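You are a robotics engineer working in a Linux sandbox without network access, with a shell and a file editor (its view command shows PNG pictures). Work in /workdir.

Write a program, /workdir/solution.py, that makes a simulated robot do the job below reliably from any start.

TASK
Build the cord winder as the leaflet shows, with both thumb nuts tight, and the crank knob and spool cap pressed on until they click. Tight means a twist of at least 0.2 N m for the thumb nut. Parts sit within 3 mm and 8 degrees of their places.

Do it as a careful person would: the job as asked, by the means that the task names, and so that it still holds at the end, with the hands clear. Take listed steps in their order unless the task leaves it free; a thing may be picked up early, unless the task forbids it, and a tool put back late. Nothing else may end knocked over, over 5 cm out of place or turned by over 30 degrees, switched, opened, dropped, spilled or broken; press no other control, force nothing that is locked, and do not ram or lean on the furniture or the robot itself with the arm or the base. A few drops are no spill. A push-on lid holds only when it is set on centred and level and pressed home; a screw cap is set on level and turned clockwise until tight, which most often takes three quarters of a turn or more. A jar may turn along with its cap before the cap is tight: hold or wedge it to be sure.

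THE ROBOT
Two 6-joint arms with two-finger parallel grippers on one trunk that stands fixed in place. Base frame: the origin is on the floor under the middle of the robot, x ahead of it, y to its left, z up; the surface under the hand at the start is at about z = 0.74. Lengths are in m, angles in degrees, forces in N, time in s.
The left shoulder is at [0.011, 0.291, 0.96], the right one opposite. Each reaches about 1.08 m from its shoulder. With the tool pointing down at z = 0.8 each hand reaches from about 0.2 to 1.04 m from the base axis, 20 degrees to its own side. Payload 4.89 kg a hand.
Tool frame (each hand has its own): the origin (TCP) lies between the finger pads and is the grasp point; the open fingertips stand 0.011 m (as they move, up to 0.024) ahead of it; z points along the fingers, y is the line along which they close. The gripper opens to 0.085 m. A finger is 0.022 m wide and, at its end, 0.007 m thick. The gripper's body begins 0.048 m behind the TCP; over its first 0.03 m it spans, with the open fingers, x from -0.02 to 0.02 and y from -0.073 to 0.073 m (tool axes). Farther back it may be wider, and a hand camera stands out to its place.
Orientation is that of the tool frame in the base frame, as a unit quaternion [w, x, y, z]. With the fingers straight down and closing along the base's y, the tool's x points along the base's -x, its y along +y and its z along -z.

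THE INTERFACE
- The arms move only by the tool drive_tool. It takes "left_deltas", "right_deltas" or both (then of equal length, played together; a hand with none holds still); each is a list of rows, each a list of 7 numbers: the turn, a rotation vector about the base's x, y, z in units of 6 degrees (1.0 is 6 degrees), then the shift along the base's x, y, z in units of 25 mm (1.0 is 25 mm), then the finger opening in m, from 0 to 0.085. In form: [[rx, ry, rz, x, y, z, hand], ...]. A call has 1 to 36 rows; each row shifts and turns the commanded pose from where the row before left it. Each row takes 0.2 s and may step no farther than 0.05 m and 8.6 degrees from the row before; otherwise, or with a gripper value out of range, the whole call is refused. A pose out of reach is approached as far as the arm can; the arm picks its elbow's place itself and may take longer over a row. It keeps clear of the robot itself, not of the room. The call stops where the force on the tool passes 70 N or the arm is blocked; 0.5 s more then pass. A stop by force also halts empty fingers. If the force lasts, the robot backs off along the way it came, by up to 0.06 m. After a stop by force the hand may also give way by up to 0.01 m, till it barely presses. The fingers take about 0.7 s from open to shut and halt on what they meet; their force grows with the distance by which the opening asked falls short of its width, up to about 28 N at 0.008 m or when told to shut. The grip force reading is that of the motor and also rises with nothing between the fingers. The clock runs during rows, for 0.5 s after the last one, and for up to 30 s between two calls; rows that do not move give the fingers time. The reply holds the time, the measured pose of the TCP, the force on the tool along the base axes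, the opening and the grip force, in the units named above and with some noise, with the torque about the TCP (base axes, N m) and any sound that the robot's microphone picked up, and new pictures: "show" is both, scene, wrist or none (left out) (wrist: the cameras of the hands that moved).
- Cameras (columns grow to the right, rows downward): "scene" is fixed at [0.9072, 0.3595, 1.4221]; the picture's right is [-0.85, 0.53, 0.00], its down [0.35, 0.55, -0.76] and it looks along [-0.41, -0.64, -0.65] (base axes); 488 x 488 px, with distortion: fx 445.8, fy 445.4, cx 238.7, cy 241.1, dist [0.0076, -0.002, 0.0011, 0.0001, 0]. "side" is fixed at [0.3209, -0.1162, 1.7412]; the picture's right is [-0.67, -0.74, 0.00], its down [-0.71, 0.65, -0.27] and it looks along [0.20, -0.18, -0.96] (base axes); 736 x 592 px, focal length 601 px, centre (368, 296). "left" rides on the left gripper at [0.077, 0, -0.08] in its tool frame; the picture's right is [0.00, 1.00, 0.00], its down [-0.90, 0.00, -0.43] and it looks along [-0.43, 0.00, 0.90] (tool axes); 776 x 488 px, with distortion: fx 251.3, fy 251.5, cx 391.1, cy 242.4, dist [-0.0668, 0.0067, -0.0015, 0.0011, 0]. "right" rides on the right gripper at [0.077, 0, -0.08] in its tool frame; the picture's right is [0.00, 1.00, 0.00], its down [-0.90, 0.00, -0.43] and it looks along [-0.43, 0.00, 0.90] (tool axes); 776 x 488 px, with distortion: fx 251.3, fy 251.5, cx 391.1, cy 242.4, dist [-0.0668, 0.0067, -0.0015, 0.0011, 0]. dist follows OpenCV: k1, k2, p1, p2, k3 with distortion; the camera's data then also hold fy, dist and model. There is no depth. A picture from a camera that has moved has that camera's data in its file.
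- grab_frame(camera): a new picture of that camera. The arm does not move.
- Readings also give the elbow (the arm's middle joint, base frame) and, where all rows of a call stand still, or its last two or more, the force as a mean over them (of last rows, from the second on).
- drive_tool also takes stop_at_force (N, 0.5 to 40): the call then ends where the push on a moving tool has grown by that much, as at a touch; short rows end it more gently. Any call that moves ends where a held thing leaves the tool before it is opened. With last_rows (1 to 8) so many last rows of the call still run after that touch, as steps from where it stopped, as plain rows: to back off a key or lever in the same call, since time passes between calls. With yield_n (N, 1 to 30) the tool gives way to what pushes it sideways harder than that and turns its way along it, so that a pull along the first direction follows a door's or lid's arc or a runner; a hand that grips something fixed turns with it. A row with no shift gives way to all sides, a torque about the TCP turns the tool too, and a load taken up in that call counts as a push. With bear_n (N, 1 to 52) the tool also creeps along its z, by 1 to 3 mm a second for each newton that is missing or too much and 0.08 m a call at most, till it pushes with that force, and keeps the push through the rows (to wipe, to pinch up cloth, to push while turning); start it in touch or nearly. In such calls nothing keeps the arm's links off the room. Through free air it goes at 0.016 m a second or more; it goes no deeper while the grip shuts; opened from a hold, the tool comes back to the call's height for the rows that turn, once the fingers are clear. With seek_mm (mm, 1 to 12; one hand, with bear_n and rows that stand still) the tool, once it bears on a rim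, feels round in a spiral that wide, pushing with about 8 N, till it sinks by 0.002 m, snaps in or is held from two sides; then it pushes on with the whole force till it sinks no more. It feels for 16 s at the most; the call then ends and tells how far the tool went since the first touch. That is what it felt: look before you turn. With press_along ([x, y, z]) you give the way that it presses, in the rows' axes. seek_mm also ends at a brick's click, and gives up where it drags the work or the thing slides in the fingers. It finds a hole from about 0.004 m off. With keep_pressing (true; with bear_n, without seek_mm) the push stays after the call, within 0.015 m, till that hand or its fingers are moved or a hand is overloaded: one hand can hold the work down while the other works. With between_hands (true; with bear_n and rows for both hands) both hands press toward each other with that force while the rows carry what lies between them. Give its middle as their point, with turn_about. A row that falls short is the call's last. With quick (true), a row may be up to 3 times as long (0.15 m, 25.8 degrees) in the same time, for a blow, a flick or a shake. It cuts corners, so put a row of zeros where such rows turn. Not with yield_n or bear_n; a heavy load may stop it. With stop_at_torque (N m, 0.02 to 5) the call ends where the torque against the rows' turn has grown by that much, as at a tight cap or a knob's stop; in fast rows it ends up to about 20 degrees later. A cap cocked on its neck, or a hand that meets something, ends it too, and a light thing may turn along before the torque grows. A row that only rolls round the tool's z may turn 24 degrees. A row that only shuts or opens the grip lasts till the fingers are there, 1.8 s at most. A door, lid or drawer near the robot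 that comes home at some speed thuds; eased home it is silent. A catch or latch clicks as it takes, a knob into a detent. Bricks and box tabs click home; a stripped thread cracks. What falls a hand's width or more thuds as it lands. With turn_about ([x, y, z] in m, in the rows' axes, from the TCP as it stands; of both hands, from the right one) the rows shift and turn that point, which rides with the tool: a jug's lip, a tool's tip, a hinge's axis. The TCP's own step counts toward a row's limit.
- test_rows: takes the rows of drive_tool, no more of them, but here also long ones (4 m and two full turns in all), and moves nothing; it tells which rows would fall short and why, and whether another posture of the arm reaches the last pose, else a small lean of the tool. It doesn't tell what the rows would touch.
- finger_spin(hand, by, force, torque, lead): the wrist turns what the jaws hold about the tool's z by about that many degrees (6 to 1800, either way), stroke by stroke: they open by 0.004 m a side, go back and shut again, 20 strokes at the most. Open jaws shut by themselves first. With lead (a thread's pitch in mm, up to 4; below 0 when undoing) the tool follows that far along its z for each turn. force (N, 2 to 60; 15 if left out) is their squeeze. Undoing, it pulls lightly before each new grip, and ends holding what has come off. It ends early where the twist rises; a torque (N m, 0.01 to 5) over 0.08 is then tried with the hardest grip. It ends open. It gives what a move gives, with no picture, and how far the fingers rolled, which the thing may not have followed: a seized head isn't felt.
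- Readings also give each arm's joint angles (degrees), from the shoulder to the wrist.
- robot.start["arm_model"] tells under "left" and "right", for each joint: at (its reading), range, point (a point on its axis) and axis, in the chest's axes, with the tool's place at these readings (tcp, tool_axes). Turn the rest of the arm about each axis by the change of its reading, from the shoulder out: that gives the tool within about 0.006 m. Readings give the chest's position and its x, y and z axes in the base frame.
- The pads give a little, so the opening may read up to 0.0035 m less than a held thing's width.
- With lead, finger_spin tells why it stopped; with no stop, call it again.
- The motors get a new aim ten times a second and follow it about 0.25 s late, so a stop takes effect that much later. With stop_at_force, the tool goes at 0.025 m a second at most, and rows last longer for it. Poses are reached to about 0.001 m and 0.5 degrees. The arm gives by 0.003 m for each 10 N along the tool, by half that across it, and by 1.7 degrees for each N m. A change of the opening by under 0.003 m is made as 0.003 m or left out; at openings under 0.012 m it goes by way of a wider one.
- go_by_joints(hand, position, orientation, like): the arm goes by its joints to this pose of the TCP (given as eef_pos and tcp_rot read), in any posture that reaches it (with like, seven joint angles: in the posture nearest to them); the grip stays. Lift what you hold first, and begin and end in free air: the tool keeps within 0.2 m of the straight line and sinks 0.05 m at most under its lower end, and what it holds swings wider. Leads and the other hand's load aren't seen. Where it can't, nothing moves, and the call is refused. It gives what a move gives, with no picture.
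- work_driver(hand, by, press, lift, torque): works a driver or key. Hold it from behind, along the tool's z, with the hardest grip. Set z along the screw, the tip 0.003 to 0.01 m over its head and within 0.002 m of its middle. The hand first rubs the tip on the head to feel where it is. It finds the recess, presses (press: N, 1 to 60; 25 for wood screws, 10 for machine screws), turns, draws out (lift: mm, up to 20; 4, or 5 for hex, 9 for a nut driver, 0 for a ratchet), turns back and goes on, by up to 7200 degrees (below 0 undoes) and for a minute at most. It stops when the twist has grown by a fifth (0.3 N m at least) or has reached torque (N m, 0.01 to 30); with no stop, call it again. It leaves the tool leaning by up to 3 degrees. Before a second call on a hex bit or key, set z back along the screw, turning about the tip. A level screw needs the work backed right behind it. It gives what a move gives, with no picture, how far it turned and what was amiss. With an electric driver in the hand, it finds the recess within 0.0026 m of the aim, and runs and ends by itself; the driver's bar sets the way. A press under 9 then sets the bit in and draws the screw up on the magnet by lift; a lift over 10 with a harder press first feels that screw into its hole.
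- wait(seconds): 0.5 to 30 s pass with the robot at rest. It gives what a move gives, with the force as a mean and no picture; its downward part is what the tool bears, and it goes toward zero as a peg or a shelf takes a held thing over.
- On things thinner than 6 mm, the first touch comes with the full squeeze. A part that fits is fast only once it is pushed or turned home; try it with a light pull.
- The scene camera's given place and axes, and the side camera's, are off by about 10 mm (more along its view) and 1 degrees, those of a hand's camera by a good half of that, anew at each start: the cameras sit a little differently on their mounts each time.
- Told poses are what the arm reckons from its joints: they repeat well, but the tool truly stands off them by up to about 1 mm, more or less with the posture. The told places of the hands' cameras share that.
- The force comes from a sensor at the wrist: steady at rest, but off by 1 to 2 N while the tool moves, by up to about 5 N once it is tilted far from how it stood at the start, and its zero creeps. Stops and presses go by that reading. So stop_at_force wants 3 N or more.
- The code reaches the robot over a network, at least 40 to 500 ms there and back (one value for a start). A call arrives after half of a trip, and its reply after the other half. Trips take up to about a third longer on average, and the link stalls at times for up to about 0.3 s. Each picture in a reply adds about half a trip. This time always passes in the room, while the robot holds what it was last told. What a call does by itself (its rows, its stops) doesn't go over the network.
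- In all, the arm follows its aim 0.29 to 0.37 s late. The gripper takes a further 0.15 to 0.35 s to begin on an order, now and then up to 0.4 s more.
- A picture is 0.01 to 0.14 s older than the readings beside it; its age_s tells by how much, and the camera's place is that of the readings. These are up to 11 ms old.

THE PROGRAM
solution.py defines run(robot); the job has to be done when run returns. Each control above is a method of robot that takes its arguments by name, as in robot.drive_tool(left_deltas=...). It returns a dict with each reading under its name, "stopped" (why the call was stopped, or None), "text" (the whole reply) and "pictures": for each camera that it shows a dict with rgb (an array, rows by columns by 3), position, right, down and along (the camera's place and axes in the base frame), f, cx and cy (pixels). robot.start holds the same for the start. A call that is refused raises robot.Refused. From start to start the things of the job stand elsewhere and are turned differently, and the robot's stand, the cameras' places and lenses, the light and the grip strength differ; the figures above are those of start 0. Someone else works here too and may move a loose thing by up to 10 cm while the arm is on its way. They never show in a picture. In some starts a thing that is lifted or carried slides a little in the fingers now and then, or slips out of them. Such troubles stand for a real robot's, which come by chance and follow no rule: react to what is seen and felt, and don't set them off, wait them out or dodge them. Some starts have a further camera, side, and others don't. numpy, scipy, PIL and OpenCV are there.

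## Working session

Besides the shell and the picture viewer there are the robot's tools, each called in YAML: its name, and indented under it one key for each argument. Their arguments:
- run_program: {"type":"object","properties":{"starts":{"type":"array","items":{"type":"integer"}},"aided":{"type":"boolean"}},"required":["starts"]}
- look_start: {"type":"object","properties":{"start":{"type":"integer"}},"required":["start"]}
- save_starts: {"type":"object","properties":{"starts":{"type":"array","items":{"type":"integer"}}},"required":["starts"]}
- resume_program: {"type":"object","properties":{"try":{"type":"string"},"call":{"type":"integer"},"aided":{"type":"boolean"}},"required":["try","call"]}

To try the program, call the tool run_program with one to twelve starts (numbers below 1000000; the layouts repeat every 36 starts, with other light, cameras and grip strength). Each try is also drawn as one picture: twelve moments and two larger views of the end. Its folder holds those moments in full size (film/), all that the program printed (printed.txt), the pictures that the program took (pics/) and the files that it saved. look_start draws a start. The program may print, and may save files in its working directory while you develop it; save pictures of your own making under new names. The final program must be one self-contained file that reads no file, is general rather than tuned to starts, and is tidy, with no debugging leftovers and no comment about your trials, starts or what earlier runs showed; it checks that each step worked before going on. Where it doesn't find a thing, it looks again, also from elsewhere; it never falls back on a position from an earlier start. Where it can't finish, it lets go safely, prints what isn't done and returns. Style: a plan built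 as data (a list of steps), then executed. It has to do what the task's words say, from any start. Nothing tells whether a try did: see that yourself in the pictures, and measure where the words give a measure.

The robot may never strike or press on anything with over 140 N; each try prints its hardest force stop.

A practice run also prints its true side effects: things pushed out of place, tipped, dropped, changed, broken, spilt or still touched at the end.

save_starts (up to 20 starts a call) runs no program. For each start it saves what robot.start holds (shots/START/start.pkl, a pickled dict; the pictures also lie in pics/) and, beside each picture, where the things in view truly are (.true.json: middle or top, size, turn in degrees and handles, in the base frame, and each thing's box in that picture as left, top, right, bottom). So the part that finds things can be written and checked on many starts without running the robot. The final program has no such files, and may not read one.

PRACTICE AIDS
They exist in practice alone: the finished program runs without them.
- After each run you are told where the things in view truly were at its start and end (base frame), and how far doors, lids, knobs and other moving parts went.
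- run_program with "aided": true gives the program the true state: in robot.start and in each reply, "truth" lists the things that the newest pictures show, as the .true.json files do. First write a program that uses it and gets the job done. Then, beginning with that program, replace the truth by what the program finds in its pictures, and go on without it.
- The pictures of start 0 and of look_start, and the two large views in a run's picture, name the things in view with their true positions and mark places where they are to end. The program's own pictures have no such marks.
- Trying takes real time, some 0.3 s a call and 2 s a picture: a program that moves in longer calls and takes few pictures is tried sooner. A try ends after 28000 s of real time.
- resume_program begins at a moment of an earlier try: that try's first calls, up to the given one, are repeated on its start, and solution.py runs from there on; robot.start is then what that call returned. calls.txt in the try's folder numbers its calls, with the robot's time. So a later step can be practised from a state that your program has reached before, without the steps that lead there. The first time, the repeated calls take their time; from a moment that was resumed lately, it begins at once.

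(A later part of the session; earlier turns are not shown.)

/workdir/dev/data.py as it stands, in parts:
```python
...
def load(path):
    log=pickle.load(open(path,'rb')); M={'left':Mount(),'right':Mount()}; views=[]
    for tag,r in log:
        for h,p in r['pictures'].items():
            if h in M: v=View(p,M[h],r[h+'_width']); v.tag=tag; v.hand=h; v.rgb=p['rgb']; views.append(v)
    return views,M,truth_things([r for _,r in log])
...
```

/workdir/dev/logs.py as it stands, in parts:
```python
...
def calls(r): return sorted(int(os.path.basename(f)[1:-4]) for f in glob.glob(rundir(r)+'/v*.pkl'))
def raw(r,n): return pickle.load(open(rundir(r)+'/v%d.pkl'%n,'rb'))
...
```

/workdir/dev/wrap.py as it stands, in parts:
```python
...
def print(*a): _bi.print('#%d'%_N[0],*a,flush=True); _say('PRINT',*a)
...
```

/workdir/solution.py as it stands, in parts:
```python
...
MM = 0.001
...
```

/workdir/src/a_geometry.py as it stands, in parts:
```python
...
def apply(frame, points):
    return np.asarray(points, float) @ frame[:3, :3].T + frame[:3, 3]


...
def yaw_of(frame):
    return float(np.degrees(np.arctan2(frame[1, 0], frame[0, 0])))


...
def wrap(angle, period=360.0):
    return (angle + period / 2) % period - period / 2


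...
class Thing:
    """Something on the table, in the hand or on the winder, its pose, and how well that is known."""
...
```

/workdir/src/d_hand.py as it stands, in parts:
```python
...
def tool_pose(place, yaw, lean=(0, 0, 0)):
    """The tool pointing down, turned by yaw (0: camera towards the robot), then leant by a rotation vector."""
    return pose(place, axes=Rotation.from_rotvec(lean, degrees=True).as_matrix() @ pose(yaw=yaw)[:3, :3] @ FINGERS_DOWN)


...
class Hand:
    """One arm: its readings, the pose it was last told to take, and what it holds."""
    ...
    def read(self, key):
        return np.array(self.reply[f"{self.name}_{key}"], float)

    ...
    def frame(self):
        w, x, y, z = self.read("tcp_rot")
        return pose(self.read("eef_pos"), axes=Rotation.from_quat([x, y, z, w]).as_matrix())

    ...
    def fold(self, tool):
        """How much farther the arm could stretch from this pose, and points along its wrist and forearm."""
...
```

```bash
cd /workdir && export OMP_NUM_THREADS=1 OPENBLAS_NUM_THREADS=1 && ls dev/stock 2>/dev/null; cat > /tmp/b.py <<'E'
exec(open('/workdir/dev/logs.py').read())
class Rb: start=pickle.load(open('/workdir/shots/2/start.pkl','rb'))
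s,cl=pickle.load(open('/workdir/runs/005_start2/stock.pkl','rb'))
th=[Thing(k,f) for k,f in s]
for t in th: print(t.kind,t.frame[:2,3]*1000,round(yaw_of(t.frame)))
b=th[1]; R,L=Hand(Rb,'right'),Hand(Rb,'left')
for x in (-111,-83,-47,0,32,77,115):
    p=apply(b.frame,(x*MM,0,0.07)); print(x,p*1000,[round(h.fold(tool_pose(p,0))[0]*1000) for h in (R,L)])
E
python /tmp/b.py
```

```text
leaflet [1105.1 -291.9] -94
base [888.3 -79.4] -101
bridge [ 606.4 -331.8] -140
large gear [ 741.2 -183.7] 3
idler gear [969.5 125.1] 5
spool [ 937.3 -305.9] -1
spindle gear [782.8 139.1] 17
crank [ 789.5 -397.6] 2
spool cap [ 682.4 -499.5] 1
crank knob [ 855.  -491.9] -1
cord guide [ 833.8 -342.2] 143
thumb nut [729.8 -66. ] 0
thumb nut [1033.4   27.3] 0
-111 [909.5  29.6 810. ] [-40, -14]
-83 [904.2   2.1 810. ] [-23, -21]
-47 [897.3 -33.3 810. ] [-1, -31]
0 [888.3 -79.4 810. ] [26, -46]
32 [ 882.2 -110.8  810. ] [43, -58]
77 [ 873.6 -155.   810. ] [66, -75]
115 [ 866.3 -192.3  810. ] [84, -92]
```

```bash
cd /workdir && ls runs/015_start21/film runs/015_start21/pics | head -40; ls start0 start0/pics pics; cat runs/015_start21/printed.txt; cat shots/0/pics/000_scene.true.json | head -c 3500
```

```text
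runs/015_start21/film:
00_0s.png
01_25s.png
02_81s.png
03_107s.png
04_133s.png
05_195s.png
06_247s.png
07_347s.png
08_441s.png
09_547s.png
10_762s.png
11_826s.png

runs/015_start21/pics:
000_left.json
000_left.png
000_right.json
000_right.png
000_scene.json
000_scene.png
000_side.json
000_side.png
005_left.json
005_left.png
006_left.json
006_left.png
007_left.json
007_left.png
013_right.json
013_right.png
014_right.json
014_right.png
015_right.json
015_right.png
017_right.json
017_right.png
018_right.json
018_right.png
020_right.json
pics:

start0:
pics

start0/pics:
000_left.json
000_left.png
000_right.json
000_right.png
000_scene.json
000_scene.png
000_side.json
000_side.png
#294 crank: the crank does not stand as the leaflet shows it
#300 The cord winder is built.
{"time_s": 0.0, "things": [{"name": "winder base", "centre": [0.784, -0.299, 0.764], "size": [0.27, 0.09, 0.049], "yaw": -89.0, "tilt": 0, "foot_top_z": [0.74, 0.789], "box": [81, 244, 173, 348]}, {"name": "large gear", "centre": [0.496, -0.023, 0.758], "size": [0.056, 0.055, 0.036], "yaw": -17.0, "tilt": 0, "foot_top_z": [0.74, 0.776], "box": [305, 311, 336, 337]}, {"name": "idler gear", "centre": [0.676, -0.016, 0.745], "size": [0.044, 0.044, 0.01], "yaw": -44.0, "tilt": 0, "foot_top_z": [0.74, 0.75], "box": [230, 358, 254, 382]}, {"name": "spindle gear", "centre": [0.81, -0.112, 0.778], "size": [0.028, 0.028, 0.076], "yaw": 169.0, "tilt": 0, "foot_top_z": [0.74, 0.815], "box": [140, 338, 157, 372]}, {"name": "gear bridge", "centre": [0.53, -0.341, 0.745], "size": [0.216, 0.032, 0.01], "yaw": 47.0, "tilt": 0, "foot_top_z": [0.74, 0.75], "box": [203, 208, 237, 272]}, {"name": "crank", "centre": [0.689, -0.465, 0.755], "size": [0.057, 0.024, 0.03], "yaw": 19.0, "tilt": 0, "foot_top_z": [0.74, 0.77], "box": [126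, 222, 148, 240]}, {"name": "empty spool", "centre": [0.543, -0.602, 0.76], "size": [0.046, 0.046, 0.04], "yaw": -107.0, "tilt": 0, "foot_top_z": [0.74, 0.78], "box": [159, 171, 178, 193]}, {"name": "cord guide", "centre": [0.541, -0.473, 0.766], "size": [0.018, 0.024, 0.052], "yaw": -20.0, "tilt": 0, "foot_top_z": [0.74, 0.792], "box": [187, 195, 196, 216]}, {"name": "thumb nut", "centre": [0.583, -0.121, 0.747], "size": [0.026, 0.026, 0.015], "yaw": 88.0, "tilt": 0, "foot_top_z": [0.74, 0.755], "box": [247, 300, 261, 313]}, {"name": "thumb nut", "centre": [0.642, 0.078, 0.747], "size": [0.026, 0.026, 0.015], "yaw": -177.0, "tilt": 0, "foot_top_z": [0.74, 0.755], "box": [282, 392, 300, 410]}, {"name": "crank knob", "centre": [0.64, -0.239, 0.754], "size": [0.019, 0.019, 0.028], "yaw": 179.0, "tilt": 0, "foot_top_z": [0.74, 0.768], "box": [195, 273, 205, 287]}, {"name": "spool cap", "centre": [0.685, -0.258, 0.747], "size": [0.024, 0.024, 0.015], "yaw": 8.0, "tilt": 0, "foot_top_z": [0.74, 0.755], "box": [171, 279, 183, 291]}, {"name": "blue lock plunger", "centre": [0.625, 0.295, 0.756], "size": [0.026, 0.02, 0.031], "yaw": -108.0, "tilt": 0, "foot_top_z": [0.74, 0.771]}, {"name": "yellow lock plunger", "centre": [0.705, 0.29, 0.756], "size": [0.026, 0.02, 0.031], "yaw": -75.0, "tilt": 0, "foot_top_z": [0.74, 0.771]}, {"name": "green lock plunger", "centre": [0.605, 0.365, 0.756], "size": [0.026, 0.02, 0.031], "yaw": -84.0, "tilt": 0, "foot_top_z": [0.74, 0.771]}, {"name": "white lock plunger", "centre": [0.685, 0.365, 0.756], "size": [0.026, 0.02, 0.031], "yaw": -80.0, "tilt": 0, "foot_top_z": [0.74, 0.771]}]}
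```

View /workdir/runs/015_start21/film.png

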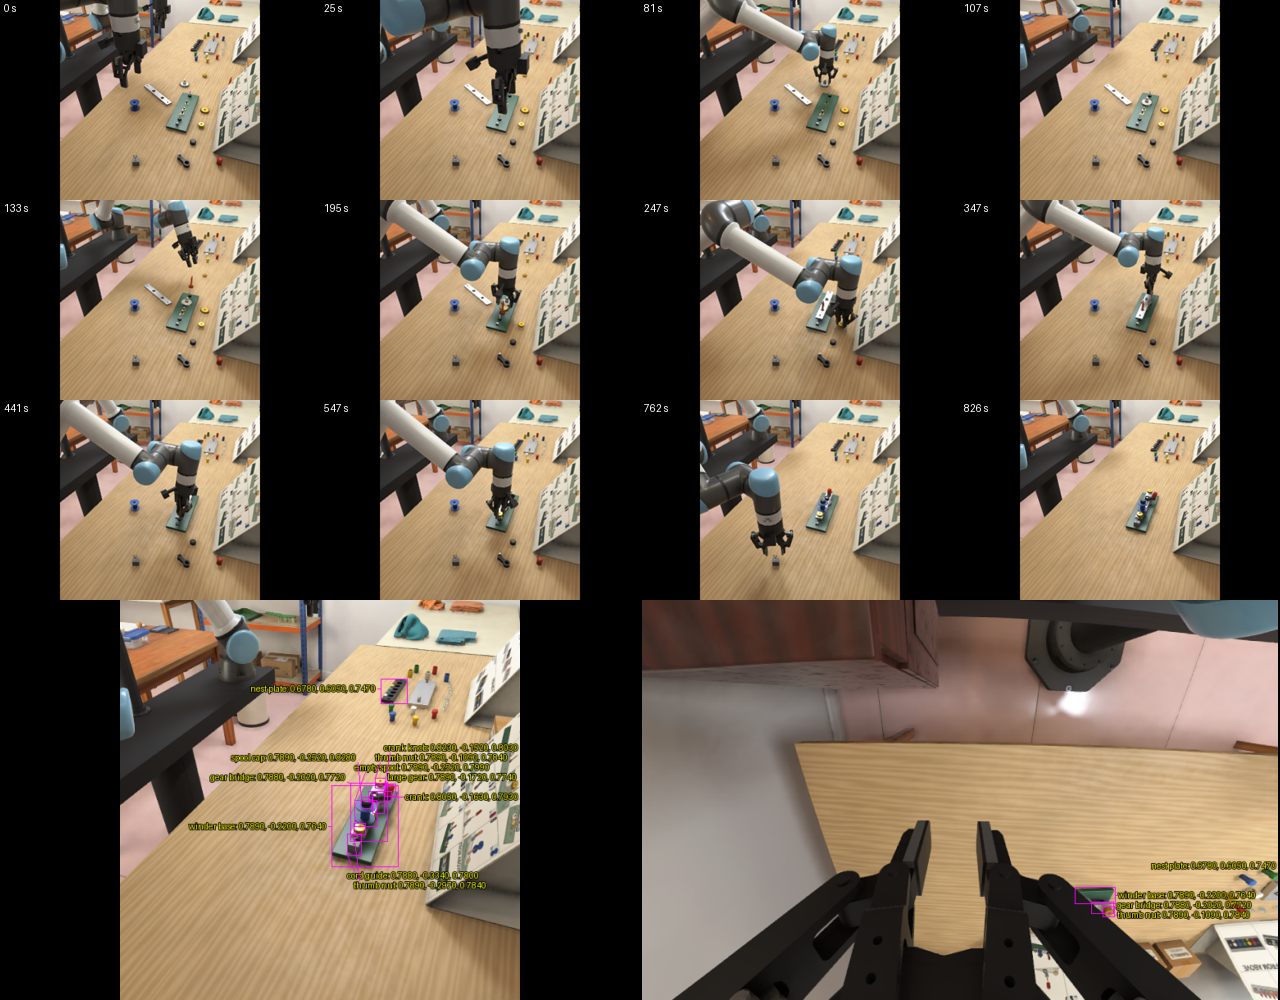

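View /workdir/start0/pics/000_side.png

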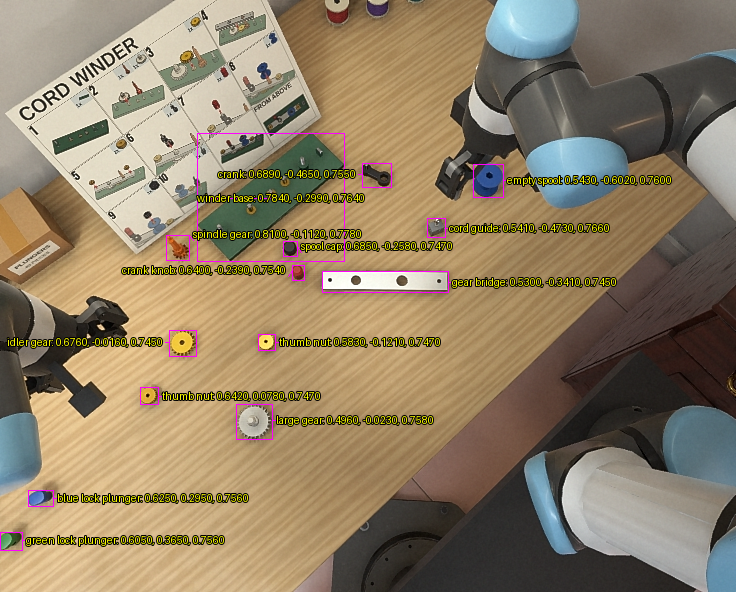

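```bash
cd /workdir && export OMP_NUM_THREADS=1 OPENBLAS_NUM_THREADS=1 && for r in runs/0{06,07,08,09,10,11,12,13,14}_start0; do echo "== $r"; ls $r | tr '\n' ' ' | cut -c1-150; echo; grep -i -E "crank|knob" $r/printed.txt | cut -c1-220 | tail -12; done
```

```text
== runs/006_start0
calls.txt film film.png log.pkl pics printed.txt solution.py 

== runs/007_start0
bridge_after.png bridge_grip.png bridge_hover.png calls.txt film film.png idler gear_after.png idler gear_grip.png idler gear_hover.png large gear_aft

== runs/008_start0
calls.txt film film.png pics printed.txt solution.py spin66.png spin68.png spin70.png spin72.png spin74.png state64.pkl state74.pkl thumb nut_grip.png

== runs/009_start0
calls.txt cord guide_after.png cord guide_grip.png cord guide_hover.png crank knob_after.png crank knob_grip.png crank knob_hover.png crank_after.png 

#143 crank in t=343 [ 784.1 -251.8  804.5] F [-0.9 -0.6  0.5] Tz 0.01 w 24.0 stopped in row 9 (right hand): the force on the tool changed by as much as was asked 
#155 crank knob in t=368 [ 815.6 -233.   834. ] F [-0.1  0.9  1. ] Tz 0.00 w 18.9 stopped in row 6 (right hand): the force on the tool changed by as much as was asked 
== runs/010_start0
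calls.txt film film.png printed.txt solution.py 

== runs/011_start0
calls.txt film film.png pics printed.txt solution.py 

== runs/012_start0
calls.txt crank knob_after.png crank knob_grip.png crank knob_hover.png crank_after.png crank_grip.png crank_hover.png film film.png pics pressed.png 

#63 crank in t=153 [ 784.1 -251.7  804.4] F [-0.5 -0.3  1.1] Tz 0.01 w 24.0 stopped in row 11 (right hand): the force on the tool changed by as much as was asked 
#77 crank knob in t=184 [ 783.4 -216.5  837.7] F [-1.1 -0.1  1.3] Tz -0.01 w 18.9 stopped in row 5 (right hand): the force on the tool changed by as much as was asked 
== runs/013_start0
after.png calls.txt crank knob_grip.png crank knob_hover.png film film.png pics printed.txt solution.py 

== runs/014_start0
calls.txt dev.log film film.png pics printed.txt solution.py state126.pkl state16.pkl state189.pkl state19.pkl state203.pkl state222.pkl state229.pkl 
```

```bash
cd /workdir && export OMP_NUM_THREADS=1 OPENBLAS_NUM_THREADS=1 && ls runs/003_start0 runs/003_start0/pics | tr '\n' ' '; cat > /tmp/a.py <<'E'
exec(open('/workdir/dev/logs.py').read())
for r in ('14_0',):
    print(r); last=None
    for n in calls(r):
        T={t['name']:t for t in raw(r,n)['truth'] or []}
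        if not all(k in T for k in ('crank','large gear','winder base')): continue
        c,g,b=T['crank'],T['large gear'],T['winder base']
        if np.linalg.norm(np.subtract(c['centre'],g['centre'])[:2])>.03 or c['foot_top_z'][0]>.782: continue
        k=T.get('crank knob'); ks=''
        if k and np.linalg.norm(np.subtract(k['centre'],g['centre'])[:2])<.05:
            d=np.subtract(k['centre'],g['centre']); ks='knob r %.1f z %.1f head %.0f tilt %s'%(np.hypot(*d[:2])*1000,k['centre'][2]*1000-740,wrap(np.degrees(np.arctan2(d[1],d[0]))-b['yaw']),k['tilt'])
        s='yaw %.0f tilt %s foot %s gear tilt %s yaw %.0f %s'%(wrap(c['yaw']-b['yaw']),c['tilt'],c['foot_top_z'],g['tilt'],wrap(g['yaw']-b['yaw']),ks)
        if s!=last: print('  ',n,s)
        last=s
for r in ('15_21','15_25'):
    n=calls(r)[-1]
    for t in raw(r,n)['truth']: print(r,n,t['name'],t['centre'],t['yaw'],t['tilt'],t['foot_top_z'])
E
python /tmp/a.py; cat runs/009_start0/printed.txt | tail -30 | cut -c1-200
```

```text
runs/003_start0: base-0.22.pkl base-0.3.pkl base-0.38.pkl base0.pkl bridge.pkl calls.txt crank.pkl film film.png guide.pkl idler.pkl knob.pkl large.pkl leaf0.pkl leaf1.pkl leaf2.pkl leaf3.pkl leaf4.pkl nut.pkl pics printed.txt solution.py spindle.pkl spool.pkl  runs/003_start0/pics: 000_left.json 000_left.png 000_right.json 000_right.png 000_scene.json 000_scene.png 000_side.json 000_side.png 002_right.json 002_right.png 005_right.json 005_right.png 007_right.json 007_right.png 009_right.json 009_right.png 012_right.json 012_right.png 014_right.json 014_right.png 016_right.json 016_right.png 019_right.json 019_right.png 021_right.json 021_right.png 026_right.json 026_right.png 031_right.json 031_right.png 036_right.json 036_right.png 041_right.json 041_right.png 046_right.json 046_right.png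 051_right.json 051_right.png 058_left.json 058_left.png 063_left.json 063_left.png 068_left.json 068_left.png 14_0
   203 yaw -180 tilt 3 foot [0.777, 0.81] gear tilt 0 yaw 4 
   210 yaw -180 tilt 3 foot [0.777, 0.81] gear tilt 0 yaw 4 knob r 37.0 z 112.0 head 179 tilt 0
   211 yaw -180 tilt 3 foot [0.777, 0.81] gear tilt 0 yaw 4 knob r 36.0 z 90.0 head 179 tilt 1
   222 yaw -180 tilt 3 foot [0.777, 0.81] gear tilt 0 yaw 3 knob r 37.0 z 66.0 head 179 tilt 3
   229 yaw 123 tilt 5 foot [0.776, 0.811] gear tilt 0 yaw -55 knob r 37.4 z 64.0 head 123 tilt 5
   247 yaw 131 tilt 6 foot [0.775, 0.811] gear tilt 0 yaw -48 knob r 38.9 z 64.0 head 131 tilt 6
   262 yaw 132 tilt 6 foot [0.775, 0.811] gear tilt 0 yaw -48 knob r 38.9 z 64.0 head 131 tilt 6
15_21 300 winder base [0.789, -0.22, 0.764] -90.0 0 [0.74, 0.789]
15_21 300 large gear [0.789, -0.172, 0.774] -26.0 3 [0.754, 0.794]
15_21 300 idler gear [0.788, -0.22, 0.76] 139.0 0 [0.755, 0.765]
15_21 300 spindle gear [0.789, -0.252, 0.793] 120.0 0 [0.755, 0.831]
15_21 300 gear bridge [0.788, -0.202, 0.772] -90.0 0 [0.767, 0.777]
15_21 300 crank [0.805, -0.163, 0.793] 34.0 9 [0.773, 0.812]
15_21 300 empty spool [0.789, -0.252, 0.799] -171.0 0 [0.779, 0.819]
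15_21 300 cord guide [0.788, -0.334, 0.78] -90.0 0 [0.754, 0.806]
15_21 300 thumb nut [0.789, -0.297, 0.784] 39.0 0 [0.777, 0.792]
15_21 300 thumb nut [0.789, -0.109, 0.784] -116.0 0 [0.777, 0.792]
15_21 300 crank knob [0.823, -0.152, 0.803] 156.0 9 [0.787, 0.819]
15_21 300 spool cap [0.789, -0.252, 0.828] 168.0 0 [0.82, 0.835]
15_21 300 leaflet [1.042, -0.201, 0.873] -88.0 0 [0.74, 1.005]
15_21 300 plunger carton [1.095, 0.125, 0.782] -93.0 0 [0.74, 0.825]
15_21 300 nest plate [0.678, 0.605, 0.747] -92.0 0 [0.74, 0.754]
15_25 298 winder base [0.856, -0.245, 0.764] -92.0 0 [0.74, 0.789]
15_25 298 large gear [0.859, -0.198, 0.774] 35.0 3 [0.754, 0.794]
15_25 298 idler gear [0.856, -0.245, 0.76] -90.0 0 [0.755, 0.765]
15_25 298 spindle gear [0.856, -0.277, 0.793] 106.0 0 [0.755, 0.831]
15_25 298 gear bridge [0.858, -0.228, 0.772] -92.0 0 [0.767, 0.777]
15_25 298 crank [0.874, -0.188, 0.793] 34.0 8 [0.774, 0.812]
15_25 298 empty spool [0.856, -0.277, 0.799] 55.0 0 [0.779, 0.819]
15_25 298 cord guide [0.852, -0.359, 0.78] -92.0 0 [0.754, 0.806]
15_25 298 thumb nut [0.854, -0.322, 0.784] 49.0 0 [0.777, 0.792]
15_25 298 thumb nut [0.861, -0.134, 0.784] 61.0 0 [0.777, 0.792]
15_25 298 crank knob [0.892, -0.177, 0.803] -130.0 8 [0.788, 0.819]
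15_25 298 spool cap [0.856, -0.277, 0.828] -58.0 0 [0.82, 0.835]
15_25 298 leaflet [1.069, -0.287, 0.873] -90.0 0 [0.74, 1.005]
15_25 298 plunger carton [1.145, 0.125, 0.782] -93.0 0 [0.74, 0.825]
   depth [-0.3  0.2  0.8] yaw -0
#184 bear t=437 [ 786.1 -331.9  846.5] F [-3.3 -0.1  5.8] Tz 0.01 w 23.6  
   depth [-0.2  0.4  0.7] yaw -0
#185 press 12 t=439 [ 786.3 -331.9  846.4] F [-4.3 -0.3 11.6] Tz 0.01 w 23.6  
   depth [-0.2  0.6  0.6] yaw -0
#186 press 18 t=441 [ 786.9 -331.7  846.1] F [-4.  -0.9 17.1] Tz 0.01 w 23.6  
   depth [-0.3  1.4  0.3] yaw -0
#187 press 24 t=443 [ 787.1 -332.2  844.1] F [-4.9 -0.8 21.8] Tz -0.01 w 23.6  
   depth [ 0.2  1.6 -1.7] yaw -0
#188 press 30 t=446 [ 787.  -331.7  843.1] F [-7.7 -1.7 29.8] Tz -0.01 w 23.6  
   depth [-0.3  1.5 -2.7] yaw -0
#189 open t=448 [ 787.  -331.9  843.3] F [-1.  -0.3  0.6] Tz 0.00 w 33.7  
base [-0.3 -0.1  0.   0.   0.   0. ]
seat [-0.1 -0.1  0.9  0.1 -0.1  2.8]
STATE 190
#195 shut t=460 [ 540.9 -473.5  768.5] F [-1.   0.   0.7] Tz 0.01 w 24.0  
hold [-0.1 -0.4 28.7]
in hand [-0.  -0.8 -0.1 -1.3 -0.4 -1.3]
base [-0.7 -0.1  0.   0.   0.   0.2]
err [-0.4  0.1 -0.1  0.1 -0.   0.2]
#199 cord guide in t=469 [ 786.3 -414.3  795.1] F [-0.9 -1.1 -0.4] Tz -0.01 w 24.0 stopped in row 5 (right hand): the force on the tool changed by as much as was asked 
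   depth [ 0.4 -1.  12.8] yaw 1
#200 bear t=472 [ 786.5 -414.2  788.6] F [-5.3 -1.3  2.4] Tz 0.00 w 24.0  
   depth [ 0.3 -0.9  6.3] yaw 1
#201 press 12 t=474 [ 786.4 -414.2  782.5] F [-7.6 -0.7 10.8] Tz 0.01 w 24.0  
   depth [ 0.4 -1.1  0.2] yaw 1
#202 open t=476 [ 786.2 -414.3  782.5] F [-0.7  0.  -0.5] Tz 0.02 w 34.3  
base [ 0.7  0.2  0.   0.   0.  -0.1]
seat [ 0.1  0.1 -0.1 -0.1 -1.1  0.6]
STATE 203
```

```bash
cd /workdir && export OMP_NUM_THREADS=1 OPENBLAS_NUM_THREADS=1 && cat > /tmp/a.py <<'E'
import pickle,cv2,numpy as np
ims=[]
for i in range(5):
    r=pickle.load(open('/workdir/runs/003_start0/leaf%d.pkl'%i,'rb'))
    p=r['pictures']['right'] if 'pictures' in r else r
    ims.append(p['rgb'][:,:,::-1]); print(p['position'],p['along'])
ims.append(ims[0]*0)
cv2.imwrite('/workdir/t.png',np.vstack([np.hstack(ims[i:i+2]) for i in (0,2,4)]))
E
python /tmp/a.py
```

```text
[ 0.7603 -0.2897  1.0604] [ 0.8261 -0.0024 -0.5634]
[ 0.8502 -0.2105  1.0316] [ 8.207e-01  4.000e-04 -5.714e-01]
[ 0.8509 -0.3698  1.0309] [ 0.8245 -0.0039 -0.566 ]
[ 0.8001 -0.3703  0.9503] [ 0.8248  0.0031 -0.5655]
[ 0.801  -0.2095  0.95  ] [ 0.8242 -0.0019 -0.5663]
```

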